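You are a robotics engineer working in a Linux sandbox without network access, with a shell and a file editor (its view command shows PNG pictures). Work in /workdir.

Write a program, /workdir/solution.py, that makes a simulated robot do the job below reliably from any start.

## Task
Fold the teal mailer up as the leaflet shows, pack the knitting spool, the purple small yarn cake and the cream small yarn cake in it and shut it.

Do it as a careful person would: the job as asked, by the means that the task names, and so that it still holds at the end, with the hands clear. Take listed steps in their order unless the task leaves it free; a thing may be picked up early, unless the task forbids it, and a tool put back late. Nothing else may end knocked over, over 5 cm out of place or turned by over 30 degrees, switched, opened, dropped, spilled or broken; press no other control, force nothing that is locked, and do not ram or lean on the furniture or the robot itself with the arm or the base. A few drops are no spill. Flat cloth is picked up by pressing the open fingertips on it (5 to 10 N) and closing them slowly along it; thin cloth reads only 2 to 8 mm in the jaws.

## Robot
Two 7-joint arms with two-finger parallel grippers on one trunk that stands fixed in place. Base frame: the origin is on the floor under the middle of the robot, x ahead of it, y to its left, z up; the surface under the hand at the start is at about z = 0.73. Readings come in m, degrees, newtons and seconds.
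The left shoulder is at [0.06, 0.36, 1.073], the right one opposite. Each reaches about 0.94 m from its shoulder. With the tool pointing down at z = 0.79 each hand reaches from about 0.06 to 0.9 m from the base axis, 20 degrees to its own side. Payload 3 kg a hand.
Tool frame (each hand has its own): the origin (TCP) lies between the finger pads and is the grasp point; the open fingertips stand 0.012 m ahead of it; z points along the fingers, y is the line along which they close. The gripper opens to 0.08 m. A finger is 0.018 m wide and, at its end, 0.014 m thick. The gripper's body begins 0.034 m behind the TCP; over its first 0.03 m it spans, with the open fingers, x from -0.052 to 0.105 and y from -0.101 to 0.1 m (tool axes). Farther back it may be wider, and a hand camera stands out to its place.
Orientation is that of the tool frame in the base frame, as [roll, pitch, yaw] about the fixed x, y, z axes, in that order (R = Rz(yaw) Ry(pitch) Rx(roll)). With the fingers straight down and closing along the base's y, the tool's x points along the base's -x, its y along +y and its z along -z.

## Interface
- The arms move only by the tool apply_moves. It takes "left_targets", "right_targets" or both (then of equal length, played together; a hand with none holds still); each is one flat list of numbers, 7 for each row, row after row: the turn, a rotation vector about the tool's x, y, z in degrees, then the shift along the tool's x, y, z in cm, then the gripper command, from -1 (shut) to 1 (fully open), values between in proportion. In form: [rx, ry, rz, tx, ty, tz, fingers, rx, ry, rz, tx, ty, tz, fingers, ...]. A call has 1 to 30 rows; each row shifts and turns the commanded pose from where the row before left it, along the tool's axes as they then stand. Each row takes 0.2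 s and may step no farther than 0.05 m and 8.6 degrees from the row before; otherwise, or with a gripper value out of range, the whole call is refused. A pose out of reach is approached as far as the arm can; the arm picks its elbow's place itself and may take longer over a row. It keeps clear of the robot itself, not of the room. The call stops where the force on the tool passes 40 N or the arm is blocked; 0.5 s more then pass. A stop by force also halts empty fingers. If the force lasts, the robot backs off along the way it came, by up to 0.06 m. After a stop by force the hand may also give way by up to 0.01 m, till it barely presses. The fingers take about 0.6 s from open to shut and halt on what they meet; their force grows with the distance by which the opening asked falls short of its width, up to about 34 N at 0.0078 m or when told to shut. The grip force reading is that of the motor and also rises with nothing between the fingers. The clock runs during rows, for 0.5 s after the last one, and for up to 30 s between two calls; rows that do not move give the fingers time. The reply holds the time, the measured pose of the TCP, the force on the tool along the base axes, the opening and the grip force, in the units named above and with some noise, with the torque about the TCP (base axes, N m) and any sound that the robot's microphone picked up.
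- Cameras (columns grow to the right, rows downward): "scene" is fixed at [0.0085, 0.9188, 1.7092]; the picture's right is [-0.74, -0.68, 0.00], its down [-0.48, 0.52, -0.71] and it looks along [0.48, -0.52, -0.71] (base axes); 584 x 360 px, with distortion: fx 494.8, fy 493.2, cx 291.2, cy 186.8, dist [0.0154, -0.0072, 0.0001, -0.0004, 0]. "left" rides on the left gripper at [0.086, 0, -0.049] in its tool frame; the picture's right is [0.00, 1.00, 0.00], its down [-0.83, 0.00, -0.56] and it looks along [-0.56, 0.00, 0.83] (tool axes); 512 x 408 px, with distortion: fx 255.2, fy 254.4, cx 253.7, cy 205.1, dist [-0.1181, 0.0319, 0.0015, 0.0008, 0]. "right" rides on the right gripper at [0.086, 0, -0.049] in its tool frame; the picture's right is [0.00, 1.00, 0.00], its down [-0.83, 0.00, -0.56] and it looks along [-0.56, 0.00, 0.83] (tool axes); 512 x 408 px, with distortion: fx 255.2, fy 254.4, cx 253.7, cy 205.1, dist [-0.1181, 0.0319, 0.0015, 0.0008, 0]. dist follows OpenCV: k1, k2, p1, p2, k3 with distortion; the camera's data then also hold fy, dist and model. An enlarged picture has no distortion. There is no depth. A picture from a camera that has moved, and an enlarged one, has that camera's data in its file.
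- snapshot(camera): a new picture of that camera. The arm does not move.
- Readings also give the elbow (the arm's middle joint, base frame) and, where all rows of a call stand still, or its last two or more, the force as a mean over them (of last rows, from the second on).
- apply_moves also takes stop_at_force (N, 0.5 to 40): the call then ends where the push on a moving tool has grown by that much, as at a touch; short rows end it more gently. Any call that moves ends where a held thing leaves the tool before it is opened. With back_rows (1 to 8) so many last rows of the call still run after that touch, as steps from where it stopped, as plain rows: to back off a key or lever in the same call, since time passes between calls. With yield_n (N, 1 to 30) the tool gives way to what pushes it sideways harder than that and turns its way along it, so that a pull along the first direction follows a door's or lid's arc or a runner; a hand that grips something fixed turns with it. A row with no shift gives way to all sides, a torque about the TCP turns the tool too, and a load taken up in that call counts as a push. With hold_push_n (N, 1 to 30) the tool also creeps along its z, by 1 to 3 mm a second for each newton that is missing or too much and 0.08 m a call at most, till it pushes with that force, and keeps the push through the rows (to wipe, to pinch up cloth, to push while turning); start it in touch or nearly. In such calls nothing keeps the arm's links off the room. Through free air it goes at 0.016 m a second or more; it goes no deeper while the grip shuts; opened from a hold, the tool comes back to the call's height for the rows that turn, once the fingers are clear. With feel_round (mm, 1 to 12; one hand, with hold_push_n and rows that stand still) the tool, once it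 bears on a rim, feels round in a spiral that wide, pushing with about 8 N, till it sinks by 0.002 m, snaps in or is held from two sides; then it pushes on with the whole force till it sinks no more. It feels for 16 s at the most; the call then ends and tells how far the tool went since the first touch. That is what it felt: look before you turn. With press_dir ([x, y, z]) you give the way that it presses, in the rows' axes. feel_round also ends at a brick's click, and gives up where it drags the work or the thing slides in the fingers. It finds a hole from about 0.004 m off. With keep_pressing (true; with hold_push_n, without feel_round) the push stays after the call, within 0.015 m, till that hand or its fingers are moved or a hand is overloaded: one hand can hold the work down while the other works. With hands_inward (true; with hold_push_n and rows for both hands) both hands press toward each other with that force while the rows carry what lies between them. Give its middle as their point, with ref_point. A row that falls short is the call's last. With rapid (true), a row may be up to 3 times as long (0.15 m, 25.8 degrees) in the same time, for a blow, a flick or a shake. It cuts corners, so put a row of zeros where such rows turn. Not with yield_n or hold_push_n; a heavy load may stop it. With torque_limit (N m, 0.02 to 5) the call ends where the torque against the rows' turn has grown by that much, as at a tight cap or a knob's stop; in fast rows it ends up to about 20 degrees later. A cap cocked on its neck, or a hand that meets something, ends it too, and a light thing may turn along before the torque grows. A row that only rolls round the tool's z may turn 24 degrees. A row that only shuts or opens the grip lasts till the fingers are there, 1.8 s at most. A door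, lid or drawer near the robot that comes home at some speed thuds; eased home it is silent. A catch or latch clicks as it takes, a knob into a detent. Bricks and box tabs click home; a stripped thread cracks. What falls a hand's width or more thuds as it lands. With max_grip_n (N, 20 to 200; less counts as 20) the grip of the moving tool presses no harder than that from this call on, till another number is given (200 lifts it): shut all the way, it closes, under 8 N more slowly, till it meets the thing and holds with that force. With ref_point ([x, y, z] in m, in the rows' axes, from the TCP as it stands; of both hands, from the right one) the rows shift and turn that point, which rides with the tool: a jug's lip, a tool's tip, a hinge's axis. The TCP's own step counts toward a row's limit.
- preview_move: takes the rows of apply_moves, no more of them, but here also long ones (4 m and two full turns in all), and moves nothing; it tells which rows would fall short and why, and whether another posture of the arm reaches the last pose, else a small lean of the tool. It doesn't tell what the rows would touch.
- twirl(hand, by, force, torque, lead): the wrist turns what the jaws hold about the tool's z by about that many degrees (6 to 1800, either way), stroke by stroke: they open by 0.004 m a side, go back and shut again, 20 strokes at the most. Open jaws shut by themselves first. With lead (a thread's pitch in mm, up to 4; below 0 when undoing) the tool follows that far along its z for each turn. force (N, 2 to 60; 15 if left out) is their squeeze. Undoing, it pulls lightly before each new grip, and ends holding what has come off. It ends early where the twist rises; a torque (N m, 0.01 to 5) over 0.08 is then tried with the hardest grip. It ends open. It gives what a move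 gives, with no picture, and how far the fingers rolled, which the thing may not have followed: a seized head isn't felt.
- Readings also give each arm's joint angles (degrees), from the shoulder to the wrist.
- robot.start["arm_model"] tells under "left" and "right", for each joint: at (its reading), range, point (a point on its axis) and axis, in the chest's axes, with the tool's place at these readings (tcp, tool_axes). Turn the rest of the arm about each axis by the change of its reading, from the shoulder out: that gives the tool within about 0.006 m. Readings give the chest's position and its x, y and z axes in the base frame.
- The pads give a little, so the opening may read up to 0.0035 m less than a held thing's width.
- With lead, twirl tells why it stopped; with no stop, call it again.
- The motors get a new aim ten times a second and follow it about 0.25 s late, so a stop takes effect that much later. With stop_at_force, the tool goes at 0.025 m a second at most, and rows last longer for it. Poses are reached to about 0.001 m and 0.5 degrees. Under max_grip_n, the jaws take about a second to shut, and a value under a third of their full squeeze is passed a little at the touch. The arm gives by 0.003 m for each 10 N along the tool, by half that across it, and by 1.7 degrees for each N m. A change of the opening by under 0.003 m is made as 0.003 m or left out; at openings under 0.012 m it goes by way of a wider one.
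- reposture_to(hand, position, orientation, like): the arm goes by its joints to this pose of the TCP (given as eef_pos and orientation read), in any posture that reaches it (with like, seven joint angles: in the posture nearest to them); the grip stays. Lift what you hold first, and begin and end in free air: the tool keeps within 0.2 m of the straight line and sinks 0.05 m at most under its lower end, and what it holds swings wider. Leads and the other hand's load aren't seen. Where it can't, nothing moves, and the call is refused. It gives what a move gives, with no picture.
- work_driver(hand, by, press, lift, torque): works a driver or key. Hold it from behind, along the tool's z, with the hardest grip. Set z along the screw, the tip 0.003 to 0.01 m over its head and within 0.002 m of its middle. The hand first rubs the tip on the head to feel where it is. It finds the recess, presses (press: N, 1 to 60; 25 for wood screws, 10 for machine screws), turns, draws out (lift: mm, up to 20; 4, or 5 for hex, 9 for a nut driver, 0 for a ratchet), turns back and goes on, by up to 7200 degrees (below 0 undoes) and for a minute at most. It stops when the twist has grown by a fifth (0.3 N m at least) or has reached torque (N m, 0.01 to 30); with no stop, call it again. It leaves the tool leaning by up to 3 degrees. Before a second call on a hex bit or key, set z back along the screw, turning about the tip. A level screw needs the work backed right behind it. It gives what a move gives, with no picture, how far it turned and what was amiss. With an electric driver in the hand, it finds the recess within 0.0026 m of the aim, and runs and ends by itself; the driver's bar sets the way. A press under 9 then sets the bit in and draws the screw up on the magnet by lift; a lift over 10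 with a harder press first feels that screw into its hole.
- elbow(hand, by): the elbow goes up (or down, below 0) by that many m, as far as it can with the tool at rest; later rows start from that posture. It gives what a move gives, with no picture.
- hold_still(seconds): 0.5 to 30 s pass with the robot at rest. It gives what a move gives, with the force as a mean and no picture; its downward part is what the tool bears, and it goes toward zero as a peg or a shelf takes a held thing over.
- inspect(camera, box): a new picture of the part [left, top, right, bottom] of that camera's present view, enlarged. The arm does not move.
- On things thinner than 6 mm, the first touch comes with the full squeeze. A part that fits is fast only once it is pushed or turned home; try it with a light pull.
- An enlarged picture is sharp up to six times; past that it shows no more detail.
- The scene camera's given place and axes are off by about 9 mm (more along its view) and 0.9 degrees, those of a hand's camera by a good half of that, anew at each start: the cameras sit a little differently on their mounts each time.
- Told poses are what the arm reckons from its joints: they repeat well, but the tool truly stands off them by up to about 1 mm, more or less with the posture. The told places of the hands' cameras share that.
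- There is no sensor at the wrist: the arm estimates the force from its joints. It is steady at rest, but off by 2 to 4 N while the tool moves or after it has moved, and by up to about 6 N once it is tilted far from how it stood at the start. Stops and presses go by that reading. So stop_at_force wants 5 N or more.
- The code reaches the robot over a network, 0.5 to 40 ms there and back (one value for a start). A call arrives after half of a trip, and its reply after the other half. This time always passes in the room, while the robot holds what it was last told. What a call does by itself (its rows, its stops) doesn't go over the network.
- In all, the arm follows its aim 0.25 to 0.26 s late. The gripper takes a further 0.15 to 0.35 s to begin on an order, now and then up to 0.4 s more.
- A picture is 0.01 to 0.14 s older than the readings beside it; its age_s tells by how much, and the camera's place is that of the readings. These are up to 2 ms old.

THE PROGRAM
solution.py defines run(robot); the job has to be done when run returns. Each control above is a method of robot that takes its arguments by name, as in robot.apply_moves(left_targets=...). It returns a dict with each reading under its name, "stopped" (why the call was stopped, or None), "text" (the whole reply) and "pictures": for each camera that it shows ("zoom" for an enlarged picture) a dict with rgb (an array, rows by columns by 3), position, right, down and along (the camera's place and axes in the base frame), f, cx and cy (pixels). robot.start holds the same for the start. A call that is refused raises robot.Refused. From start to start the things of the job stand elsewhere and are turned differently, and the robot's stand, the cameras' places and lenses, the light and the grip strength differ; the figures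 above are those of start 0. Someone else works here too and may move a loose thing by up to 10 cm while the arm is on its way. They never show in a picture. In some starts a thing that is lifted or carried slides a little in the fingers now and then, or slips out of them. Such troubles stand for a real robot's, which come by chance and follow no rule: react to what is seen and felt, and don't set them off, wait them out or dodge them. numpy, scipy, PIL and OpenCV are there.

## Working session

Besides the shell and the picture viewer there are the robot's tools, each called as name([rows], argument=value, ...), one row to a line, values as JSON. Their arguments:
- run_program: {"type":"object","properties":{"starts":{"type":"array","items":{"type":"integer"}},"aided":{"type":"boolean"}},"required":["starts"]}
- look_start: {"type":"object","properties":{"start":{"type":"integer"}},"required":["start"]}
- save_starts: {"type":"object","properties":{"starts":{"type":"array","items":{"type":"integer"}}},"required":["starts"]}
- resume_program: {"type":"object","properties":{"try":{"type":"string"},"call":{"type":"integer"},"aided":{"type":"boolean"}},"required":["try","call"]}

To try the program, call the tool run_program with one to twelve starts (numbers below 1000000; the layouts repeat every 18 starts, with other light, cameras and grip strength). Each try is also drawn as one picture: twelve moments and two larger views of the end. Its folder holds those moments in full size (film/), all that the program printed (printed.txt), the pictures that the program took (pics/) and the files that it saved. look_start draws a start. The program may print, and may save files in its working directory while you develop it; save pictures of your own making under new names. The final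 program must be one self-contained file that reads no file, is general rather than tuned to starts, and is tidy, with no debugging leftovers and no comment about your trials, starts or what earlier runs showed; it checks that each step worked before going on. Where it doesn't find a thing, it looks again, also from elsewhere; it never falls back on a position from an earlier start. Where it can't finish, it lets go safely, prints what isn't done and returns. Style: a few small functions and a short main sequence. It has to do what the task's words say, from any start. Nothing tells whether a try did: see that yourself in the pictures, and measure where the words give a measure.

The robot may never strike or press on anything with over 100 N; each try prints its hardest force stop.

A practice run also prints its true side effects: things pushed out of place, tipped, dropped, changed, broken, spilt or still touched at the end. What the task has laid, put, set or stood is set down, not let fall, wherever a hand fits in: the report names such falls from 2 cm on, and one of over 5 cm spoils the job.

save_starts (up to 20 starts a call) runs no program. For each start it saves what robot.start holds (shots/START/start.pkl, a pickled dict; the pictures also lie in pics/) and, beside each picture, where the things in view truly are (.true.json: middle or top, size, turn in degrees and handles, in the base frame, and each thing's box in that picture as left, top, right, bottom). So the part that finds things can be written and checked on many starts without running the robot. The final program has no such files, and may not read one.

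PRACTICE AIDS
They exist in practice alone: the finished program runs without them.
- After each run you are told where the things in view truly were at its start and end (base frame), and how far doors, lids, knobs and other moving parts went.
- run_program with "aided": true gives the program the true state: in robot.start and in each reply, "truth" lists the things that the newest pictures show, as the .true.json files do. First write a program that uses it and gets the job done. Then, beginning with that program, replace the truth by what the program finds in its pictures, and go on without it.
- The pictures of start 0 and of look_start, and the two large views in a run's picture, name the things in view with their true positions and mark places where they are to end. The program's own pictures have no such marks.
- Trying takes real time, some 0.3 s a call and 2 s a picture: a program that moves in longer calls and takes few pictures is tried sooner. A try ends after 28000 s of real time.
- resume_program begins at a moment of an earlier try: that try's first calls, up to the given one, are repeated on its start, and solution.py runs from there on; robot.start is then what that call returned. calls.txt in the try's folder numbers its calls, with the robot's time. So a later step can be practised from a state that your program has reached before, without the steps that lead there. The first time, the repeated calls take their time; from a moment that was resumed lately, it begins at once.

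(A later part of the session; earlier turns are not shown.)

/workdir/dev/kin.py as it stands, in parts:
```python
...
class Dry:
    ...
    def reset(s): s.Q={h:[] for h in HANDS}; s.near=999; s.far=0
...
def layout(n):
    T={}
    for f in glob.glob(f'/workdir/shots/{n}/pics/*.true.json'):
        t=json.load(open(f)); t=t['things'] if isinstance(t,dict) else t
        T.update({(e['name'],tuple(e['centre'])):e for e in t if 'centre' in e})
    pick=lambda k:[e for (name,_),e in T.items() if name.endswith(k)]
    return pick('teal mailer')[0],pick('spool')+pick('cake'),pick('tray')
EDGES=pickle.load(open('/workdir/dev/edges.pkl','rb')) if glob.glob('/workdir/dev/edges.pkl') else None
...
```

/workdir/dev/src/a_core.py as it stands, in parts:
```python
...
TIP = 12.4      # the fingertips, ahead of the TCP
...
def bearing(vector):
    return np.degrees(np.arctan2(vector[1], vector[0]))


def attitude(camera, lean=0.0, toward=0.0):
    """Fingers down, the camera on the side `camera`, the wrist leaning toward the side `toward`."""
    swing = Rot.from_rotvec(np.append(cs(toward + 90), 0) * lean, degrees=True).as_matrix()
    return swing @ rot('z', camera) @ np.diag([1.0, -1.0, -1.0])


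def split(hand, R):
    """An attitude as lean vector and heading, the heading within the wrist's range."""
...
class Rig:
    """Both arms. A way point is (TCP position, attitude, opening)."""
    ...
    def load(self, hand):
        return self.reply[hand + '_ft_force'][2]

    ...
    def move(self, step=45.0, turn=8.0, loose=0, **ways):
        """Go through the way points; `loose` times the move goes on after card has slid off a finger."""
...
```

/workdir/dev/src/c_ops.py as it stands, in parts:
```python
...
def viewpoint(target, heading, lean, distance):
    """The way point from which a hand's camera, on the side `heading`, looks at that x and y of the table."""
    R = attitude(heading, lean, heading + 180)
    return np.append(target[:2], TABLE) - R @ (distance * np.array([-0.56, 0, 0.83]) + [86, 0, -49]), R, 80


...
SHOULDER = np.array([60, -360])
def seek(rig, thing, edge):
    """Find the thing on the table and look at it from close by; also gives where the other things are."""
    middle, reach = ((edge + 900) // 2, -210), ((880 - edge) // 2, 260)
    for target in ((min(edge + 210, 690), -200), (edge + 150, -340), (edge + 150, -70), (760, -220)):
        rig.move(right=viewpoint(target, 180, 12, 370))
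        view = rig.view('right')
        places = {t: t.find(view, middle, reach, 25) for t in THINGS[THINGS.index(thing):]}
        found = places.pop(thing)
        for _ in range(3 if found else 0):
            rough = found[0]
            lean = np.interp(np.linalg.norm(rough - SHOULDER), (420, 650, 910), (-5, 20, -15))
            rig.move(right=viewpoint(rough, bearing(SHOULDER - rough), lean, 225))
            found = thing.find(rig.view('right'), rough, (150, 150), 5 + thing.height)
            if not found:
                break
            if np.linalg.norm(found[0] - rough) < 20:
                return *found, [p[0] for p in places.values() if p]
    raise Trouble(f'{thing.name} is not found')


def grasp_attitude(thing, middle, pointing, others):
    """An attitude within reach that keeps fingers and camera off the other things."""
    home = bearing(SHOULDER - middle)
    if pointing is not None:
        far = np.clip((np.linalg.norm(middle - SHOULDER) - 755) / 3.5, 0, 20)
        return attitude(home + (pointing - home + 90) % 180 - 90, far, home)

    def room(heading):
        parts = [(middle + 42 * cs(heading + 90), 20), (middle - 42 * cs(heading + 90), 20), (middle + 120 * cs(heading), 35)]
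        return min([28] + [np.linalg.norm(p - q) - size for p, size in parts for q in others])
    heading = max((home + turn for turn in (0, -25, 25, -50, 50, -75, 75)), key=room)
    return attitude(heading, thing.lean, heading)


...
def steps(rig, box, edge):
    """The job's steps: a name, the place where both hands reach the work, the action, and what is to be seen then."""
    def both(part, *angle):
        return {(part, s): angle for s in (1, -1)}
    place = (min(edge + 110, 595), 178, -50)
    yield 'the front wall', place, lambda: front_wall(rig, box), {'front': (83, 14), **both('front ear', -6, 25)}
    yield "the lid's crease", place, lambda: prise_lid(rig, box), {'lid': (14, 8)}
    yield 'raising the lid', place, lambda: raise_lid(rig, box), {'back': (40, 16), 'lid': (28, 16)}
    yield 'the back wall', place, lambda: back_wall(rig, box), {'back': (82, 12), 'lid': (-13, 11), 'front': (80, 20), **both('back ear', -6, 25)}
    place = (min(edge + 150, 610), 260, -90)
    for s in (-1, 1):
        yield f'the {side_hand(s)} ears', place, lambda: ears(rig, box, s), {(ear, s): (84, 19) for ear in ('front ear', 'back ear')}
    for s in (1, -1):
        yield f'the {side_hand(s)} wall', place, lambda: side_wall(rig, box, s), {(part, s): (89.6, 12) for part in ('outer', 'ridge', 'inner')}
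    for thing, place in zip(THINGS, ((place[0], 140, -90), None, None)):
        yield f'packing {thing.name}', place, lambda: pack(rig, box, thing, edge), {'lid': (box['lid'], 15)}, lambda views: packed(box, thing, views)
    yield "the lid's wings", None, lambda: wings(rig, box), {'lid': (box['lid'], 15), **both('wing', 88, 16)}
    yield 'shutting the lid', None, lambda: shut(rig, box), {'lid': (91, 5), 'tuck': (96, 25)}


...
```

```bash
cd /workdir && cat dev/src/b_see.py; cat dev/mk.py; cat dev/tap.py
```

```text
# ---------------------------------------------------------------- seeing

def sample(image, pixels):
    return cv2.remap(image, *np.moveaxis(np.float32(pixels), -1, 0), cv2.INTER_LINEAR)


def spots(frames, rows):
    """The places of points that are given as rows (panel number, u, v, w, 1, ...)."""
    return np.einsum('nij,nj->ni', np.array(list(frames.values()))[np.int32(rows[:, 0]), :3], rows[:, 1:5])


class View:
    """A hand camera's picture, straightened, white-balanced and black where the open fingers are."""

    def __init__(self, picture, mount):
        self.K = np.array([[picture['f'], 0, picture['cx']], [0, picture['fy'], picture['cy']], [0, 0, 1]])
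        self.told = 1000 * np.array(picture['position']), np.column_stack([picture[k] for k in ('right', 'down', 'along')])
        self.remount(mount)
        rgb = cv2.undistort(np.float32(picture['rgb']), self.K, np.float64(picture['dist']))
        down, right = np.indices(rgb.shape[:2]) - self.K[1::-1, 2, None, None]
        self.clear = np.float32((down < 60) | (np.abs(right) < 78))
        grey = rgb[(rgb.min(2) > 0.68 * rgb.max(2)) & (rgb.max(2) > 40) & (rgb.max(2) < 245)]
        self.rgb = rgb * np.median(grey[:, 1:2] / grey, axis=0) * self.clear[..., None]
        r, g, b = cv2.split(cv2.GaussianBlur(self.rgb, (0, 0), 0.8))
        self.teal = np.float32((r < 0.62 * g - 1) & (b > 0.6 * g) & (b < 1.6 * g))
        self.green = self.rgb[..., 1] - self.rgb[..., 0]

    def remount(self, mount):
        """Shift and turn the camera from its told place."""
        place, axes = self.told
        self.place, self.axes = place + axes @ mount[:3], axes @ cv2.Rodrigues(np.radians(mount[3:]))[0]

    def pixels(self, points):
        seen = (points - self.place) @ self.axes @ self.K.T
        return seen[..., :2] / np.maximum(seen[..., 2:], 10)

    def point(self, pixel, height):
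        ray = self.axes @ np.linalg.solve(self.K, [*pixel, 1])
        return self.place + ray * (TABLE + height - self.place[2]) / ray[2]

    def above(self, corner, size, height):
        """The picture laid out on a level plane: a row for each mm of x and a column for each mm of y."""
        x, y = np.mgrid[:size[0], :size[1]]
        return sample(self.rgb, self.pixels(np.dstack([x + corner[0], y + corner[1], 0 * x + TABLE + height])))

    def faces(self, frames):
        """For each panel the corners (u, v, w, 1) of the face that is turned to the camera, and their pixels."""
        for name, T in frames.items():
            face = np.array([(u, v, SKIN * np.sign(T[:3, 2] @ (self.place - T[:3, 3])), 1) for u, v in PANELS[name][3]])
            yield face, self.pixels(face @ T[:3].T)

    def silhouette(self, frames):
        mask = np.zeros(self.teal.shape, np.uint8)
        for _, corners in self.faces(frames):
            cv2.fillPoly(mask, [np.int32(16 * corners)], 1, shift=4)
        return cv2.morphologyEx(mask, cv2.MORPH_CLOSE, np.ones((3, 3), np.uint8))

    def cover(self, frames):
        """How many more teal pixels than others the mailer would cover."""
        covered = self.silhouette(frames) > 0
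        return 2 * self.teal[covered].sum() - self.clear[covered].sum()

    def rim(self, frames, window):
        """Points of the silhouette's edge with their normals, the nearest teal edges along those, and how far off."""
        rows = []
        for i, ((face, corners), T) in enumerate(zip(self.faces(frames), frames.values())):
            sight = T[:3] @ face.mean(0) - self.place
            if abs(sight @ T[:3, 2]) < 0.15 * np.linalg.norm(sight):   # seen edge-on, it shows its brown cut
                continue
            sense = np.sign(cv2.contourArea(np.float32(corners), True))
            for a, b, side in zip(face, np.roll(face, -1, 0), np.roll(corners, -1, 0) - corners):
                length = np.linalg.norm(side)
                for p in np.linspace(a, b, int(min(length, 400) / 4) + 2)[1:-1]:
                    rows.append([i, *p, *(sense * side[::-1] * [1, -1] / length)])
        rows = np.reshape(rows, (-1, 7))
        at, normal = self.pixels(spots(frames, rows)), rows[:, 5:]

        def along(image, t):
            return sample(image, at[:, None] + t[..., None] * normal[:, None])
        keep = along(self.clear * (1 - self.silhouette(frames)), np.array([2.0, 4.0])).min(1) > 0.9
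        t = np.arange(-window - 2.5, window + 3)
        keep &= along(self.clear, t).min(1) > 0.9
        teal = along(self.teal, t) > 0.5
        edge = teal[:, :-3] & teal[:, 1:-2] & ~teal[:, 2:-1] & ~teal[:, 3:]
        near = (t[1:-2] + 0.5)[np.argmin(np.abs(t[1:-2] + 0.5) + 99 * ~edge, 1)]
        green = along(self.green, near[:, None] + np.arange(-3, 2.1, 0.5))
        share = np.clip((green - green[:, -1:]) / np.maximum(green[:, :1] - green[:, -1:], 1), 0, 1)
        off = np.where(edge.any(1), near - 3.25 + 0.5 * share.sum(1), np.nan)
        return rows[keep], (at + off[:, None] * normal)[keep], off[keep]


def cover(views, box):
    frames = box.frames()
    return sum(view.cover(frames) for view in views)


def search(views, box, free):
    """Step the free figures till the model covers the teal in the views best."""
    best = cover(views, box)
    for step in (32, 16, 8, 4, 2):
        for _ in range(8):
            before = best
            for name in free:
                for sign in (1, -1) if name in PLACE else (1, -1, -2, -3):
                    trial = box.changed({name: box[name] + sign * step * (0.5 if name == 'yaw' else 1)})
                    score = cover(views, trial) if name in PLACE or -25 < trial[name] < 115 else best
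                    if score > best + 25:
                        box, best = trial, score
            if best == before:
                break
    return box


def refine(views, box, free, cameras=()):
    """Fit the model to the teal edges; `cameras` lists the views of each camera whose mount is fitted too.

    Gives the model, the share of its edge that matches, and the mounts."""
    start = np.r_[[box[name] for name in free], np.zeros(6 * len(cameras))]
    doubt = np.r_[np.full(len(free), 6.0), [5, 5, 5, 0.5, 0.5, 0.5] * len(cameras)]

    def frames_at(x):
        for group, mount in zip(cameras, x[len(free):].reshape(-1, 6)):
            for view in group:
                view.remount(mount)
        return box.changed(zip(free, x)).frames()

    def misfit(x):
        frames = frames_at(x)
        return np.concatenate([(x - start) / doubt] + [
            ((view.pixels(spots(frames, rows)) - edge) * rows[:, 5:]).sum(1)[np.isfinite(off)]
            for view, (rows, edge, off) in zip(views, rims)])
    x = start
    for window in (10, 6, 3, 2):
        rims = [view.rim(frames_at(x), window) for view in views]
        x = least_squares(misfit, x, loss='cauchy', f_scale=window / 4, max_nfev=8).x
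    off = np.concatenate([view.rim(frames_at(x), 2)[2] for view in views])
    return box.changed(zip(free, x)), np.sum(np.abs(off) < 1.5) / max(len(off), 100), x[len(free):].reshape(-1, 6)


def locate(views, box):
    """The model moved to the largest patch of teal, in the turn that suits it best."""
    count, _, stats, middles = cv2.connectedComponentsWithStats(np.uint8(views[0].teal))
    if count < 2:
        return box
    middle = views[0].point(middles[1 + np.argmax(stats[1:, 4])], 3)[:2]
    tries = [box.changed(zip(PLACE, (*middle - 50 * cs(yaw + 90), yaw))) for yaw in range(-240, 120, 15)]
    tries = sorted(tries, key=lambda b: cover(views, b))[-4:]
    return max((search(views, b, PLACE) for b in tries), key=lambda b: cover(views, b))


def fit(views, box, angles):
    """The model that suits the views, and its match; where that is poor, the mailer is sought anew."""
    free = PLACE + angles
    best = refine(views, search(views, box, free), free)[:2]
    if best[1] < 0.7:
        best = max(best, refine(views, search(views, locate(views, box), free), free)[:2], key=lambda found: found[1])
    return best


def table_edge(view):
    """The x of the table's near edge: the wooden floor shows before it."""
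    r, g, b = np.moveaxis(view.above((250, -400), (400, 900), 0), -1, 0)
    wood = np.sum(r > 1.25 * b + 5, 1) / (np.sum(r > 0.7 * g + 5, 1) + 200)
    return 250 + np.argmax(np.convolve(wood, [-1] * 10 + [1] * 10, 'same')[:-12])


def disc(diameter):
    kernel = cv2.getStructuringElement(cv2.MORPH_ELLIPSE, (diameter, diameter))
    return np.float32(kernel) / kernel.sum()


def find_cake(image, yarn):
    """The middle of the round patch of yarn, or None."""
    fill, around = (cv2.filter2D(np.float32(yarn), -1, disc(d), borderType=cv2.BORDER_CONSTANT) for d in (57, 81))
    best = np.unravel_index(np.argmax(cv2.GaussianBlur(fill - around, (0, 0), 2)), fill.shape)
    return (np.array(best), None) if fill[best] > 0.45 else None


def find_purple(image):
    r, g, b = cv2.split(cv2.GaussianBlur(image, (0, 0), 1.5))
    return find_cake(image, (b > 1.35 * g + 2) & (r > g))


def find_cream(image):
    """Cream yarn has much the colour of the table, but shows its strands."""
    r, g, b = cv2.split(cv2.GaussianBlur(image, (0, 0), 1.5))
    light = np.log(image[..., 1] + 15)
    strands = np.abs(cv2.GaussianBlur(light, (0, 0), 0.7) - cv2.GaussianBlur(light, (0, 0), 1.8))
    strands = cv2.medianBlur(np.uint8(np.clip(1000 * strands, 0, 255)), 9)
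    pale = (r > 0.93 * g) & (r < 1.25 * g) & (b > 0.62 * r) & (b < 1.05 * g) & (g > 12)
    return find_cake(image, pale & (strands > 1.5 * np.median(strands[g > 8]) + 3))


def find_spool(image):
    """The spool's middle and the way that its pegs point, or None."""
    r, g, b = cv2.split(cv2.GaussianBlur(image, (0, 0), 1))
    red = np.uint8((r * b > 1.3 * g * g + 10) & (r > 1.15 * b) & (r > 1.2 * g) | (r > 2.6 * g + 3) & (r > 2 * b))
    red = cv2.morphologyEx(cv2.morphologyEx(red, cv2.MORPH_CLOSE, np.uint8(disc(5) > 0)), cv2.MORPH_OPEN, np.uint8(disc(13) > 0))
    for contour in cv2.findContours(red.T.copy(), cv2.RETR_EXTERNAL, cv2.CHAIN_APPROX_NONE)[0]:
        middle, sides, angle = cv2.minAreaRect(contour)
        if 64 < max(sides) < 105 and 27 < min(sides) < 54 and cv2.contourArea(contour) > 0.78 * np.prod(sides):
            def stripes(a):
                patch = middle + np.mgrid[41:53, -13:14].T @ [cs(a), cs(a + 90)]
                return np.abs(np.diff(np.log(sample(image[..., 2], patch[..., ::-1]) + 15), axis=0)).mean()
            angle += 90 * (sides[1] > sides[0])
            angle = max((angle, angle + 180), key=stripes)
            return middle + 9.5 * cs(angle), angle
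    return None
"""mk.py [final] | [run_folder step_name] [until=name]"""
import sys,pickle,os,py_compile
os.chdir('/workdir'); a=sys.argv[1:]
src=''.join(open(f'dev/src/{f}.py').read() for f in('a_core','b_see','c_ops'))
if a!=['final']:
    until=[x[6:] for x in a if x.startswith('until=')]; a=[x for x in a if not x.startswith('until=')]; res=None
    if a:
        st=[s for s in pickle.load(open(f'runs/{a[0]}/rec.pkl','rb'))['states'] if a[1] in s['name']][0]; res=pickle.dumps(st).hex(); print('resume',a[0],'call',st['call'],st['name'])
    src+=open('dev/tap.py').read()+f'RESUME = {res!r}\nUNTIL = {(until or [None])[0]!r}\n'
    if os.path.exists('dev/extra.py'): src+=open('dev/extra.py').read()
open('solution.py','w').write(src); py_compile.compile('solution.py',doraise=True)


# ======== development wrapper
import pickle, time
np.set_printoptions(precision=1, suppress=True, linewidth=200)
REC = dict(pics=[], looks=[], states=[], calls=[]); DEV = dict(calls=0, step='survey', T={}, items=[])
TN = {'front': 'front wall', 'back': 'back wall', 'lid': 'lid', 'tuck': 'tuck flap'}
for _s in (1, -1):
    for _k, _n in (('front ear', 'front ear'), ('back ear', 'back ear'), ('outer', 'outer wall'), ('ridge', 'wall top'), ('inner', 'inner wall'), ('wing', 'lid wing')):
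        TN[_k, _s] = side_hand(_s) + ' ' + _n
def short(k): return k if isinstance(k, str) else 'LR'[k[1] > 0] + ''.join(w[0] for w in k[0].split())
class Tap:
    def __init__(s, r): s.r, s.start, s.Refused = r, r.start, r.Refused
    def __getattr__(s, k):
        f = getattr(s.r, k)
        def call(**a):
            r = f(**a); DEV['calls'] += 1; DEV['clock'] = r.get('clock', DEV.get('clock'))
            if k == 'snapshot':
                t = r.get('truth') or []; t = t['things'] if isinstance(t, dict) else t
                REC['pics'].append(dict(hand=a['camera'], step=DEV['step'], pic=r['pictures'][a['camera']], truth=t, call=DEV['calls']))
                DEV['T'].update({e['name']: e for e in t})
                DEV['items'] += [e for e in t if 'cake' in e['name'] or 'spool' in e['name']]
            else:
                DEV['T'] = {}; DEV['items'] = []
                for line in r['text'].split('\n'):
                    if line.startswith('heard') or 'out of reach' in line: print('    ~', DEV['calls'], line[:150])
                if r.get('stopped'): print('    !', DEV['calls'], r['stopped'][:110])
            return r
        return call
def true_box(T):
    m = T.get('teal mailer')
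    if not m: return None
    b = Mailer(x=1000 * m['centre'][0], y=1000 * m['centre'][1], yaw=m['yaw'])
    for s in (1, -1):
        ax = T.get('teal mailer ' + TN['outer', s], {}).get('axis')
        if ax and abs(np.hypot(*ax[:2]) - 1) < 0.01:
            d = (bearing(ax) + 90 * s - b['yaw'] + 180) % 360 - 180
            if abs(d) < 0.8: b['yaw'] += d; break
    b.update({k: T['teal mailer ' + n]['now'] for k, n in TN.items() if 'teal mailer ' + n in T})
    return b
def tell(tag, box, angles=()):
    t = true_box(DEV['T']); out = f"  {tag} c{DEV['calls']} t{DEV.get('clock') or 0:.0f} q{DEV['q']:.2f} at {box['x']:.0f},{box['y']:.0f},{box['yaw']:.1f}"
    if t:
        out += f" err {t.local(box.world([0, 0, 0]))[:2]} {(box['yaw'] - t['yaw'] + 180) % 360 - 180:.1f} "
        out += ' '.join(f"{short(k)}={box[k]:.0f}/{t.get(k, np.nan):.0f}" for k in PANELS if k in angles or (k != 'base' and abs(t.get(k, box[k]) - box[k]) > 6))
        inside = {tuple(t.local(1000 * np.array(e['centre'])).round().astype(int).tolist()) + (round(e['yaw'] - t['yaw']) % 180 if 'spool' in e['name'] else 'c', e['tilt']) for e in DEV['items']}
        out += ''.join(f' {i}' for i in inside if abs(i[0]) < 100 and abs(i[1]) < 70)
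    else: out += ' ' + ' '.join(f'{short(k)}={box[k]:.0f}' for k in angles)
    print(out)
_refine, _look, _seek, _survey, _holding, _packed = refine, look, seek, survey, holding, packed
def refine(*a, **k):
    r = _refine(*a, **k); DEV['q'] = r[1]
    if r[1] < 0.7: print(f'    low match {r[1]:.2f}')
    return r
def look(rig, box, *angles):
    n = len(REC['pics']); REC['looks'].append(dict(before=dict(box), angles=angles, first=n, step=DEV['step'], mounts=rig.mounts))
    v = _look(rig, box, *angles); REC['looks'][-1].update(after=dict(box), last=len(REC['pics'])); tell('look', box, angles); return v
def survey(rig):
    box, edge = _survey(rig); tell(f'survey edge {edge}', box); print('   mounts', *rig.mounts.values()); return box, edge
def seek(rig, thing, edge):
    r = _seek(rig, thing, edge)
    if DEV['items']:
        e = min(DEV['items'], key=lambda e: np.linalg.norm(1000 * np.array(e['centre'][:2]) - r[0]))
        print('  seek', r[0], 'err', r[0] - 1000 * np.array(e['centre'][:2]), r[1] and round((r[1] - e['yaw'] + 90) % 360 - 90), 'z', e['centre'][2], 'tilt', e['tilt'])
    else: print('  seek', r[0], r[1])
    return r
def holding(rig, thing):
    print(f"  holding {rig.width('right'):.1f} {rig.reply['right_grasp_force']}"); return _holding(rig, thing)
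def packed(box, thing, views):
    goal = box.world([thing.end, thing.spot[1], 0])[:2]
    print('  packed?', *[f and box.local(np.append(f[0], 0))[:2] for f in (thing.find(v, goal, (80, 80), 5 + thing.height) for v in views)])
    return _packed(box, thing, views)
_move = Rig.move
def move(rig, *a, **k):
    import sys
    f = sys._getframe(1)
    while f.f_code.co_name in ('lift', 'jaws', 'move', 'go'): f = f.f_back
    try: return _move(rig, *a, **k)
    finally:
        REC['calls'].append(dict(call=DEV['calls'], t=DEV.get('clock'), by=f.f_code.co_name, hands=[h for h in HANDS if h in k], box=dict(DEV.get('box') or {}), aim=dict(rig.aim),
                                 reply={k: v for k, v in rig.reply.items() if k.startswith(HANDS)}))
Rig.move = move
def run(robot):
    rig, name = Rig(Tap(robot)), 'survey'
    try:
        if RESUME:
            st = pickle.loads(bytes.fromhex(RESUME)); box, edge = Mailer(st['box']), st['edge']; rig.mounts = st['mounts']; DEV['calls'] = st['call']
        else: box, edge = survey(rig)
        skip = bool(RESUME); DEV['box'] = box
        for name, *step in steps(rig, box, edge):
            if skip:
                if name != st['name']: continue
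                skip, rig.holder, rig.aim = False, st['holder'], st['aim']
            DEV['step'] = name; print(name)
            REC['states'].append(dict(name=name, box=dict(box), edge=edge, mounts=rig.mounts, holder=rig.holder, aim=dict(rig.aim), call=DEV['calls']))
            attempt(rig, box, *step)
            if name == UNTIL: return
        print('DONE')
    except Trouble as why:
        print(f'NOT DONE: {name} ({why})'); back_off(rig)
    finally:
        pickle.dump(REC, open('rec.pkl', 'wb'))
```

```bash
cd /workdir && cat dev/kin.py && time python dev/kin.py 2>&1 | tail -60
```

```text
"""Joint-level dry run of the whole job on the 18 layouts: kin.py [starts...] [-v]"""
import sys,pickle,json,glob
for f in('a_core','b_see','c_ops'): exec(open(f'/workdir/dev/src/{f}.py').read())
from scipy.spatial import cKDTree
np.set_printoptions(precision=0,suppress=True,linewidth=200)
class Arm:
    def __init__(s,m):
        s.at=np.array(m['at']); s.q=s.at.copy(); s.lo,s.hi=np.array(m['range']).T; s.pt=1000*np.array(m['point'])+[0,0,1073]; s.ax=np.array(m['axis']); s.ax/=np.linalg.norm(s.ax,axis=1)[:,None]
        s.tcp=1000*np.array(m['tcp'])+[0,0,1073]; s.R0=Rot.from_matrix(np.array(m['tool_axes']).T).as_matrix()
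    def fk(s,q):
        R,t=np.eye(3),np.zeros(3); P,A=[],[]
        for p,a,d in zip(s.pt,s.ax,np.radians(q-s.at)):
            P.append(R@p+t); A.append(R@a); M=cv2.Rodrigues(a*d)[0]; t=t+R@(p-M@p); R=R@M
        return R@s.tcp+t,R@s.R0,np.array(P),np.array(A)
    def ik(s,p,R):
        q=s.q
        for _ in range(2):
            x,Q,P,A=s.fk(q); n=np.linalg.svd(np.vstack([np.cross(A,x-P).T/300,A.T]))[2][-1]
            cost=lambda q:np.sum(((q-(s.lo+s.hi)/2)/((s.hi-s.lo)/2))**6)+(max(0,35-q[5])/25)**2+0.1*(q[2]/90)**2
            q=min((q+k*n for k in(0,1,-1,4,-4)),key=cost)
        for i in range(25):
            x,Q,P,A=s.fk(q); e=np.r_[(p-x)/300,cv2.Rodrigues(R@Q.T)[0].ravel()]
            if np.abs(e).max()<3e-4: break
            J=np.vstack([np.cross(A,x-P).T/300,A.T]); W=np.ones(7)
            for _ in range(3):
                d=np.degrees((J*W).T@np.linalg.solve((J*W)@J.T+1e-4*np.eye(6),e)); d*=min(1,10/np.abs(d).max())
                bad=((q+d<s.lo)|(q+d>s.hi))&(W>0)
                if not bad.any(): break
                W[bad]=0
            q=np.clip(q+d,s.lo,s.hi)
        s.q=q; s.P=P; return np.linalg.norm(e[:3])*300+np.degrees(np.linalg.norm(e[3:]))
g=lambda a,b,c,d,e,f:[(x,y,z) for x in np.linspace(a,b,3) for y in np.linspace(c,d,max(2,int((d-c)/15))) for z in np.linspace(e,f,4)]
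HULL=np.array(g(-8,8,-54,54,-34,12)+g(-28,28,-102,102,-100,-36)+g(-52,-29,-14,14,-79,-39)+g(76,103,-13,13,-75,-45)+[(50*np.cos(a),50*np.sin(a),z) for a in np.arange(12)*np.pi/6 for z in np.arange(-260,-100,20)])
def where():
    f=sys._getframe(2)
    while f.f_code.co_name in('call','move','lift','jaws','go'): f=f.f_back
    return f.f_lineno
class Dry:
    class Refused(Exception): pass
    def __init__(s,start):
        s.A={h:Arm(start['arm_model'][h]) for h in HANDS}; s.P={h:[*s.A[h].fk(s.A[h].q)[:2],80] for h in HANDS}; s.t=0; s.reset(); s.start=s.reply()
    def reset(s): s.Q={h:[] for h in HANDS}; s.near=999; s.far=0
    def reply(s):
        r={'clock':s.t,'stopped':None,'text':'','right_grasp_force':3}
        for h,(p,R,w) in s.P.items():
            r[h+'_eef_pos']=p/1000; r[h+'_orientation']=Rot.from_matrix(R).as_euler('xyz',degrees=True); r[h+'_gripper_width']=w/1000; r[h+'_ft_force']=[0,0,10]; r[h+'_joint angles']=s.A[h].q
        return r
    def apply_moves(s,left_targets=None,right_targets=None,**k):
        T={h:np.reshape(t,(-1,7)) for h,t in(('left',left_targets),('right',right_targets)) if t}
        for ws in zip(*T.values()):
            for h,w in zip(T,ws):
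                assert np.linalg.norm(w[:3])<8.55 and np.linalg.norm(w[3:6])<5
                p,R,_=s.P[h]; p,R=p+R@w[3:6]*10,R@Rot.from_rotvec(w[:3],degrees=True).as_matrix(); s.P[h]=[p,R,40*(w[6]+1)]
                err=s.A[h].ik(p,R); s.Q[h].append(np.r_[s.A[h].q,err,np.linalg.norm(s.A[h].P[4]-s.A[h].P[0]),where()])
            A,B=(s.P[h][0]+HULL@s.P[h][1].T for h in HANDS)
            if np.linalg.norm(s.P['left'][0]-s.P['right'][0])<330: s.near=min(s.near,cKDTree(A).query(B)[0].min())
            s.far=max(s.far,*(np.r_[0,(X[:,0]-0.25*(X[:,2]-730))[(X[:,2]<960)&(X[:,1]>-50)]].max() for X in(A,B))); s.t+=0.2
        s.t+=0.5; return s.reply()
    def hold_still(s,seconds): s.t+=seconds; return s.reply()
    def reposture_to(s,**k): s.t+=0.8; return s.reply()
    def report(s,tag,edge,verbose):
        out=f'  {tag[:22]:22s} t{s.t:.0f} gap {s.near:.0f} far+{s.far-edge:.0f}'; bad=s.near<12 or s.far-edge>415
        for h,Q in s.Q.items():
            if Q:
                Q=np.array(Q); lo,hi=Q.min(0),Q.max(0); A=s.A[h]; tight=[f'j{i+1}' for i in range(7) if min(lo[i]-A.lo[i],A.hi[i]-hi[i])<6]
                out+=f' |{h[0]} d{lo[8]:.0f}@{Q[Q[:,8].argmin(),9]:.0f}-{hi[8]:.0f}@{Q[Q[:,8].argmax(),9]:.0f} j6 {lo[5]:.0f}@{Q[Q[:,5].argmin(),9]:.0f} j5 {lo[4]:.0f},{hi[4]:.0f} e{hi[7]:.0f} '+' '.join(tight); bad|=bool(tight) or hi[7]>1 or lo[8]<255 or hi[8]>706 or lo[5]<3
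        if verbose or bad: print(out,'<<<' if bad else '')
        s.reset()
def look(rig,box,*a): rig.go(**{h:station(box,h) for h in HANDS if h!=rig.holder}); return []
Rig.width=lambda s,h:3.0
holding=packed=lambda *a:True
Rig.press=lambda *a:None
Rig.view=lambda *a:None
def layout(n):
    T={}
    for f in glob.glob(f'/workdir/shots/{n}/pics/*.true.json'):
        t=json.load(open(f)); t=t['things'] if isinstance(t,dict) else t
        T.update({(e['name'],tuple(e['centre'])):e for e in t if 'centre' in e})
    pick=lambda k:[e for (name,_),e in T.items() if name.endswith(k)]
    return pick('teal mailer')[0],pick('spool')+pick('cake'),pick('tray')
EDGES=pickle.load(open('/workdir/dev/edges.pkl','rb')) if glob.glob('/workdir/dev/edges.pkl') else None
if __name__=='__main__':
  verbose='-v' in sys.argv
  for n in [int(a) for a in sys.argv[1:] if a!='-v'] or range(18):
    start=pickle.load(open(f'/workdir/shots/{n}/start.pkl','rb')); m,things,tray=layout(n); edge=EDGES[n]
    r=Dry(start); rig=Rig(r); box=Mailer.fromkeys(PANELS,0.); box.update(x=1000*m['centre'][0],y=1000*m['centre'][1],yaw=m['yaw'])
    things=(things+things[-1:]*3)[:3]
    Thing.find=lambda s,*a:(1000*np.array(things[THINGS.index(s)]['centre'][:2]),things[0]['yaw'] if s is THINGS[0] else None)
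    rig.clicks=0; Rig.clicks=property(lambda s:int(r.t/8),lambda s,v:None)
    locate=lambda v,b:box; refine=lambda *a:(box,1,np.zeros((2,6))); table_edge=lambda v:edge
    class V: remount=lambda *a:None
    Rig.view=lambda *a:V()
    print('start',n,'edge',edge,np.array([box[k] for k in PLACE])); survey(rig); r.report('survey',edge,verbose)
    for name,*st in steps(rig,box,edge):
        if st[0]: bring(rig,box,st[0]); r.report('bring',edge,verbose) if r.Q['left'] else 0
        attempt(rig,box,*st); r.report(name,edge,verbose)
        if name=='the back wall': box['x']-=18; box['y']-=16
start 1 edge 432 [572.  75. -30.]
  the back wall          t159 gap 24 far+376 |l d413@69-625@208 j6 43@208 j5 -21,4 e0  |r d435@214-653@62 j6 -6@214 j5 4,159 e0 j5 <<<
  packing the purple yar t423 gap 96 far+182 |l d452@372-464@69 j6 48@69 j5 4,13 e0  |r d429@376-640@366 j6 -1@377 j5 0,89 e0  <<<
  shutting the lid       t518 gap 121 far+312 |l d432@491-654@455 j6 -2@489 j5 -139,5 e0  |r d503@485-561@69 j6 49@485 j5 2,11 e0  <<<
start 2 edge 532 [661. 242. -68.]
  the back wall          t159 gap 24 far+329 |l d464@69-678@208 j6 49@69 j5 -18,7 e0  |r d464@214-698@62 j6 -6@214 j5 3,154 e0  <<<
  the right ears         t245 gap 47 far+292 |l d396@83-489@69 j6 32@83 j5 4,54 e0  |r d568@237-708@237 j6 23@238 j5 0,89 e0  <<<
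  shutting the lid       t519 gap 121 far+240 |l d455@491-680@455 j6 -2@489 j5 -139,5 e0  |r d528@485-584@69 j6 50@485 j5 3,11 e0  <<<
start 3 edge 382 [ 569.  210. -124.]
  the back wall          t160 gap 24 far+376 |l d366@69-576@208 j6 37@208 j5 -22,4 e0  |r d405@214-611@62 j6 -3@214 j5 4,161 e0 j5 <<<
  packing the purple yar t421 gap 96 far+182 |l d406@372-416@69 j6 46@69 j5 4,12 e0  |r d407@376-613@366 j6 -4@377 j5 0,90 e0  <<<
  packing the cream yarn t447 gap 98 far+143 |l d406@372-416@69 j6 46@69 j5 4,13 e0  |r d432@388-574@366 j6 0@376 j5 0,89 e0  <<<
start 4 edge 382 [ 525.   85. -105.]
  the back wall          t158 gap 24 far+376 |l d366@69-576@208 j6 37@208 j5 -22,4 e0  |r d405@214-611@62 j6 -3@214 j5 4,161 e0 j5 <<<
  packing the cream yarn t454 gap 98 far+143 |l d406@372-416@69 j6 46@69 j5 4,13 e0  |r d408@376-574@366 j6 -4@377 j5 0,90 e0  <<<
start 5 edge 432 [573. 131. -84.]
  the back wall          t158 gap 24 far+376 |l d413@69-625@208 j6 43@208 j5 -21,4 e0  |r d435@214-653@62 j6 -6@214 j5 4,159 e0 j5 <<<
  packing the purple yar t419 gap 96 far+182 |l d452@372-464@69 j6 48@69 j5 4,13 e0  |r d395@376-640@366 j6 -6@377 j5 0,91 e0  <<<
  shutting the lid       t515 gap 121 far+312 |l d432@491-654@455 j6 -2@489 j5 -139,5 e0  |r d503@485-561@69 j6 49@485 j5 2,11 e0  <<<
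start 6 edge 382 [ 561.  161. -106.]
  the back wall          t159 gap 24 far+376 |l d366@69-576@208 j6 37@208 j5 -22,4 e0  |r d405@214-611@62 j6 -3@214 j5 4,161 e0 j5 <<<
  packing the cream yarn t449 gap 98 far+143 |l d406@372-416@69 j6 46@69 j5 4,13 e0  |r d346@376-574@366 j6 -15@377 j5 0,68 e0  <<<
start 7 edge 432 [579. 201.  40.]
  the back wall          t163 gap 24 far+376 |l d413@69-625@208 j6 43@208 j5 -21,4 e0  |r d435@214-652@62 j6 -6@214 j5 4,159 e0 j5 <<<
  packing the purple yar t429 gap 96 far+182 |l d452@372-464@69 j6 48@69 j5 4,13 e0  |r d389@376-640@362 j6 -8@377 j5 0,91 e0  <<<
  packing the cream yarn t456 gap 98 far+143 |l d452@372-464@69 j6 48@69 j5 4,12 e0  |r d361@376-602@366 j6 -14@377 j5 -69,52 e0  <<<
  shutting the lid       t525 gap 121 far+312 |l d432@491-654@455 j6 -3@489 j5 -139,5 e0  |r d503@485-561@69 j6 49@485 j5 2,11 e0  <<<
start 8 edge 432 [608. 213. -73.]
  the back wall          t159 gap 24 far+376 |l d413@69-625@208 j6 43@208 j5 -21,4 e0  |r d435@214-652@62 j6 -6@214 j5 4,159 e0 j5 <<<
  shutting the lid       t516 gap 121 far+312 |l d432@491-654@455 j6 -3@489 j5 -139,5 e0  |r d503@485-561@69 j6 49@485 j5 2,11 e0  <<<
start 9 edge 432 [588. 118. -29.]
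  the back wall          t159 gap 24 far+376 |l d413@69-625@208 j6 43@208 j5 -21,4 e0  |r d435@214-652@62 j6 -6@214 j5 4,159 e0 j5 <<<
  shutting the lid       t517 gap 121 far+312 |l d432@491-654@455 j6 -3@489 j5 -139,5 e0  |r d503@485-561@69 j6 48@485 j5 2,11 e0  <<<
start 10 edge 382 [ 542.   79. -123.]
  the back wall          t160 gap 24 far+376 |l d366@69-576@208 j6 37@208 j5 -22,4 e0  |r d406@214-611@62 j6 -3@214 j5 4,161 e0 j5 <<<
  packing the cream yarn t451 gap 98 far+143 |l d406@372-416@69 j6 46@69 j5 4,13 e0  |r d240@331-574@362 j6 -28@377 j5 -1,68 e0 j4 j6 <<<
start 11 edge 432 [ 548.  238. -116.]
  the back wall          t160 gap 24 far+376 |l d413@69-625@208 j6 43@208 j5 -21,4 e0  |r d435@214-652@62 j6 -6@214 j5 4,159 e0 j5 <<<
  shutting the lid       t518 gap 121 far+312 |l d432@491-654@455 j6 -3@489 j5 -139,5 e0  |r d503@485-561@69 j6 49@485 j5 2,11 e0  <<<
start 12 edge 432 [ 596.  164. -110.]
  the back wall          t159 gap 24 far+376 |l d413@69-625@208 j6 43@208 j5 -21,4 e0  |r d435@214-653@62 j6 -6@214 j5 4,159 e0 j5 <<<
  packing the purple yar t421 gap 96 far+182 |l d452@372-464@69 j6 48@69 j5 4,12 e0  |r d390@376-640@366 j6 -8@377 j5 0,91 e0  <<<
  packing the cream yarn t447 gap 98 far+143 |l d452@372-464@69 j6 48@69 j5 4,12 e0  |r d420@376-601@366 j6 -2@377 j5 0,90 e0  <<<
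  shutting the lid       t516 gap 121 far+312 |l d432@491-654@455 j6 -2@489 j5 -139,5 e0  |r d503@485-561@69 j6 49@485 j5 3,11 e0  <<<
start 13 edge 432 [647. 132.   0.]
  the back wall          t160 gap 24 far+376 |l d413@69-625@208 j6 43@208 j5 -21,4 e0  |r d435@214-653@62 j6 -6@214 j5 4,159 e0 j5 <<<
  packing the purple yar t424 gap 96 far+182 |l d452@372-464@69 j6 48@69 j5 4,12 e0  |r d388@376-640@362 j6 -8@377 j5 0,91 e0  <<<
  shutting the lid       t519 gap 121 far+312 |l d432@491-654@455 j6 -3@489 j5 -139,5 e0  |r d504@485-561@69 j6 49@485 j5 3,11 e0  <<<
start 14 edge 382 [ 519.  135. -122.]
  the back wall          t159 gap 24 far+376 |l d366@69-576@208 j6 37@208 j5 -22,4 e0  |r d405@214-611@62 j6 -3@214 j5 4,161 e0 j5 <<<
start 15 edge 382 [540. 154. -64.]
  the back wall          t158 gap 24 far+376 |l d366@69-576@208 j6 37@208 j5 -22,4 e0  |r d405@214-611@62 j6 -3@214 j5 4,161 e0 j5 <<<
  packing the cream yarn t442 gap 98 far+143 |l d406@372-416@69 j6 46@69 j5 4,12 e0  |r d373@376-574@362 j6 -13@377 j5 -0,69 e0  <<<
start 16 edge 382 [ 599.  174. -103.]
  the back wall          t160 gap 24 far+376 |l d366@69-576@208 j6 37@208 j5 -22,4 e0  |r d405@214-611@62 j6 -3@214 j5 4,161 e0 j5 <<<
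  packing the cream yarn t447 gap 98 far+143 |l d406@372-416@69 j6 46@69 j5 4,13 e0  |r d432@388-587@331 j6 2@376 j5 0,89 e0  <<<
start 17 edge 482 [609. 220. -81.]
  the back wall          t158 gap 24 far+376 |l d461@69-675@208 j6 49@69 j5 -18,8 e0  |r d390@214-695@62 j6 -33@214 j5 -2,69 e13 j6 <<<
  the right ears         t244 gap 47 far+342 |l d396@83-489@69 j6 32@83 j5 4,54 e0  |r d568@237-708@237 j6 24@238 j5 0,90 e0  <<<
  shutting the lid       t514 gap 121 far+290 |l d455@491-680@455 j6 -2@489 j5 -139,5 e0  |r d528@485-584@69 j6 50@485 j5 3,10 e0  <<<
real	0m56.452s
user	0m54.665s
sys	0m0.159s
```

```bash
cd /workdir && sed -n '331p;376,377p;362p;366p;214p' dev/src/c_ops.py; python - <<'E'
import pickle,numpy as np,json,glob
s=pickle.load(open('shots/0/start.pkl','rb')); print(s['arm_model']['right']['range'])
exec(open('dev/kin.py').read().split("if __name__")[0])
for n in range(18):
    m,things,tray=layout(n)
    print(n,EDGES[n],[(e['name'][-5:],(1000*np.array(e['centre'][:2])).round().tolist(),round(np.linalg.norm(1000*np.array(e['centre'][:2])-SHOULDER))) for e in things][:3])
E
```

```text
    rig.move(right=[box.at([170, -130, 110], attitude(-45, 10, -90), 0), under(168, 200), under(172)])
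            rig.move(right=viewpoint(rough, bearing(SHOULDER - rough), lean, 225))
        rig.move(step=5, stop_at_force=10, right=(p, R, thing.hold))
    rig.jaws('right', thing.width + 6)
    rig.move(right=[(grasp + [0, 0, z], R, thing.width + 16) for z in (90, 34)])
    rig.move(step=5, stop_at_force=10, right=(grasp, R, thing.width + 16))
[[-164.0, 164.0], [-99.0, 99.0], [-164.0, 164.0], [6.0, 174.0], [-164.0, 164.0], [-33.0, 179.0], [-209.0, 119.0]]
0 382 [('spool', [736.0, -217.0], 691), (' cake', [661.0, -253.0], 610), (' cake', [604.0, -321.0], 545)]
1 432 [('spool', [545.0, -190.0], 514), (' cake', [624.0, -215.0], 582), (' cake', [711.0, -205.0], 669)]
2 532 [('spool', [803.0, -108.0], 785), (' cake', [721.0, -106.0], 708), (' cake', [639.0, -140.0], 619)]
3 382 [('spool', [581.0, -121.0], 573), (' cake', [597.0, -202.0], 560), (' cake', [647.0, -275.0], 593)]
4 382 [('spool', [723.0, -333.0], 664), (' cake', [677.0, -264.0], 624), (' cake', [602.0, -217.0], 561)]
5 432 [('spool', [518.0, -199.0], 485), (' cake', [593.0, -235.0], 547), (' cake', [681.0, -238.0], 633)]
6 382 [('spool', [691.0, -181.0], 656), (' cake', [614.0, -211.0], 574), (' cake', [551.0, -274.0], 498)]
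7 432 [('spool', [632.0, -165.0], 604), (' cake', [587.0, -235.0], 542), (' cake', [572.0, -322.0], 513)]
8 432 [('spool', [652.0, -98.0], 647), (' cake', [693.0, -170.0], 661), (' cake', [764.0, -223.0], 717)]
9 432 [('spool', [619.0, -325.0], 560), (' cake', [654.0, -250.0], 604), (' cake', [656.0, -162.0], 628)]
10 382 [('spool', [618.0, -276.0], 564), (' cake', [535.0, -269.0], 484), (' cake', [452.0, -297.0], 397)]
11 432 [('spool', [606.0, -144.0], 587), (' cake', [676.0, -189.0], 639), (' cake', [763.0, -203.0], 720)]
12 432 [('spool', [553.0, -337.0], 494), (' cake', [594.0, -265.0], 542), (' cake', [603.0, -177.0], 573)]
13 432 [('spool', [514.0, -228.0], 473), (' cake', [591.0, -259.0], 541), (' cake', [679.0, -257.0], 628)]
14 382 [('spool', [613.0, -196.0], 577), (' cake', [695.0, -186.0], 658), (' cake', [771.0, -142.0], 744)]
15 382 [('spool', [553.0, -284.0], 499), (' cake', [557.0, -201.0], 522), (' cake', [526.0, -119.0], 525)]
16 382 [('spool', [629.0, -120.0], 618), (' cake', [632.0, -202.0], 593), (' cake', [669.0, -282.0], 614)]
17 482 [('spool', [601.0, -184.0], 569), (' cake', [669.0, -137.0], 649), (' cake', [716.0, -62.0], 721)]
```

```bash
cd /workdir && python - <<'E'
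exec(open('dev/kin.py').read().split("if __name__")[0])
start=pickle.load(open('shots/10/start.pkl','rb'))
for spot in ((420,-330),(452,-297),(520,-250)):
  spot=np.array(spot); print(spot, np.linalg.norm(spot-SHOULDER))
  for turn in (0,60,90,-60,-90):
    out=''
    for lean in (-5,10,20):
        r=Dry(start); rig=Rig(r); rig.move(right=viewpoint((590,-200),180,12,370)); r.reset()
        rig.move(right=viewpoint(spot,bearing(SHOULDER-spot)+turn,lean,225)); Q=np.array(r.Q['right']); out+=f' | l{lean} j4 {Q[:,3].max():.0f} j6 {Q[:,5].min():.0f},{Q[:,5].max():.0f} e{Q[:,7].max():.0f}'
    r=Dry(start); rig=Rig(r); rig.move(right=viewpoint((590,-200),180,12,370)); r.reset()
    h=bearing(SHOULDER-spot)+turn; R=attitude(h,20,h); g=np.append(spot,756)-TIP*R[:,2]
    rig.move(right=[(g+[0,0,z],R,70) for z in (90,0,75)]); Q=np.array(r.Q['right']); out+=f' || grasp j4 {Q[:,3].max():.0f} j5 {Q[:,4].min():.0f},{Q[:,4].max():.0f} j6 {Q[:,5].min():.0f},{Q[:,5].max():.0f} e{Q[:,7].max():.0f}'
    print('  turn',turn,out)
E
```

```text
[ 420 -330] 361.24783736376884
  turn 0  | l-5 j4 173 j6 18,57 e0 | l10 j4 159 j6 37,60 e0 | l20 j4 148 j6 51,63 e0 || grasp j4 174 j5 -18,33 j6 -33,54 e0
  turn 60  | l-5 j4 168 j6 20,60 e0 | l10 j4 161 j6 32,62 e0 | l20 j4 154 j6 43,63 e0 || grasp j4 163 j5 5,92 j6 11,60 e0
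  turn 90  | l-5 j4 162 j6 24,62 e0 | l10 j4 162 j6 27,62 e0 | l20 j4 159 j6 35,63 e0 || grasp j4 159 j5 5,57 j6 19,62 e0
  turn -60  | l-5 j4 168 j6 19,60 e0 | l10 j4 161 j6 32,60 e0 | l20 j4 154 j6 43,61 e0 || grasp j4 166 j5 -59,1 j6 -9,59 e0
  turn -90  | l-5 j4 162 j6 23,62 e0 | l10 j4 162 j6 28,62 e0 | l20 j4 159 j6 36,61 e0 || grasp j4 162 j5 -29,2 j6 8,62 e0
[ 452 -297] 397.0302255496425
  turn 0  | l-5 j4 169 j6 14,56 e0 | l10 j4 153 j6 38,60 e0 | l20 j4 141 j6 52,62 e0 || grasp j4 168 j5 0,4 j6 -28,52 e0
  turn 60  | l-5 j4 162 j6 21,61 e0 | l10 j4 154 j6 33,62 e0 | l20 j4 147 j6 44,63 e0 || grasp j4 158 j5 5,84 j6 13,60 e0
  turn 90  | l-5 j4 156 j6 25,62 e0 | l10 j4 156 j6 27,63 e0 | l20 j4 153 j6 35,63 e0 || grasp j4 153 j5 5,62 j6 27,62 e0
  turn -60  | l-5 j4 162 j6 20,59 e0 | l10 j4 154 j6 33,61 e0 | l20 j4 147 j6 44,62 e0 || grasp j4 158 j5 -57,1 j6 -3,59 e0
  turn -90  | l-5 j4 156 j6 25,62 e0 | l10 j4 156 j6 28,62 e0 | l20 j4 153 j6 35,62 e0 || grasp j4 155 j5 -33,7 j6 12,62 e0
[ 520 -250] 472.96934361541867
  turn 0  | l-5 j4 156 j6 17,54 e0 | l10 j4 139 j6 42,60 e0 | l20 j4 126 j6 58,63 e0 || grasp j4 155 j5 2,17 j6 -19,53 e0
  turn 60  | l-5 j4 148 j6 24,61 e0 | l10 j4 140 j6 37,63 e0 | l20 j4 133 j6 48,63 e0 || grasp j4 145 j5 6,78 j6 23,60 e0
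  turn 90  | l-5 j4 142 j6 30,63 e0 | l10 j4 142 j6 31,63 e0 | l20 j4 140 j6 38,63 e0 || grasp j4 140 j5 5,48 j6 28,63 e0
  turn -60  | l-5 j4 149 j6 24,60 e0 | l10 j4 140 j6 37,61 e0 | l20 j4 133 j6 49,62 e0 || grasp j4 145 j5 -60,1 j6 9,59 e0
  turn -90  | l-5 j4 142 j6 29,62 e0 | l10 j4 142 j6 32,62 e0 | l20 j4 139 j6 39,62 e0 || grasp j4 141 j5 -20,2 j6 18,62 e0
```

```bash
cd /workdir && python - <<'E'
p='dev/src/c_ops.py'; s=open(p).read()
s=s.replace("(420, 650, 910), (-5, 20, -15))","(650, 910), (20, -15))")
s=s.replace("""    home = bearing(SHOULDER - middle)
    if pointing is not None:
        far = np.clip((np.linalg.norm(middle - SHOULDER) - 755) / 3.5, 0, 20)
        return attitude(home + (pointing - home + 90) % 180 - 90, far, home)
""","""    home, distance = bearing(SHOULDER - middle), np.linalg.norm(SHOULDER - middle)
    if pointing is not None:
        return attitude(home + (pointing - home + 90) % 180 - 90, np.clip((distance - 755) / 3.5, 0, 20), home)
""")
s=s.replace("""    heading = max((home + turn for turn in (0, -25, 25, -50, 50, -75, 75)), key=room)
""","""    turns = (0, -25, 25, -50, 50, -75, 75) if distance > 520 else (75, -75, 100, -100, 50, -50)
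    heading = max((home + turn for turn in turns), key=room)
""")
s=s.replace("min(edge + 150, 610)","min(edge + 150, 602)")
open(p,'w').write(s)
p='dev/kin.py'; s=open(p).read()
s=s.replace("or lo[5]<3","or lo[5]<-20")
open(p,'w').write(s)
E
python dev/kin.py 2 6 7 10 15 17| grep -v "back wall.*j5 <<<"; python dev/mk.py
```

```text
start 2 edge 532 [661. 242. -68.]
start 6 edge 382 [ 561.  161. -106.]
start 7 edge 432 [579. 201.  40.]
start 10 edge 382 [ 542.   79. -123.]
start 15 edge 382 [540. 154. -64.]
start 17 edge 482 [609. 220. -81.]
  the back wall          t158 gap 24 far+376 |l d461@69-675@208 j6 49@69 j5 -18,8 e0  |r d390@214-695@62 j6 -33@214 j5 -2,69 e13 j6 <<<
```

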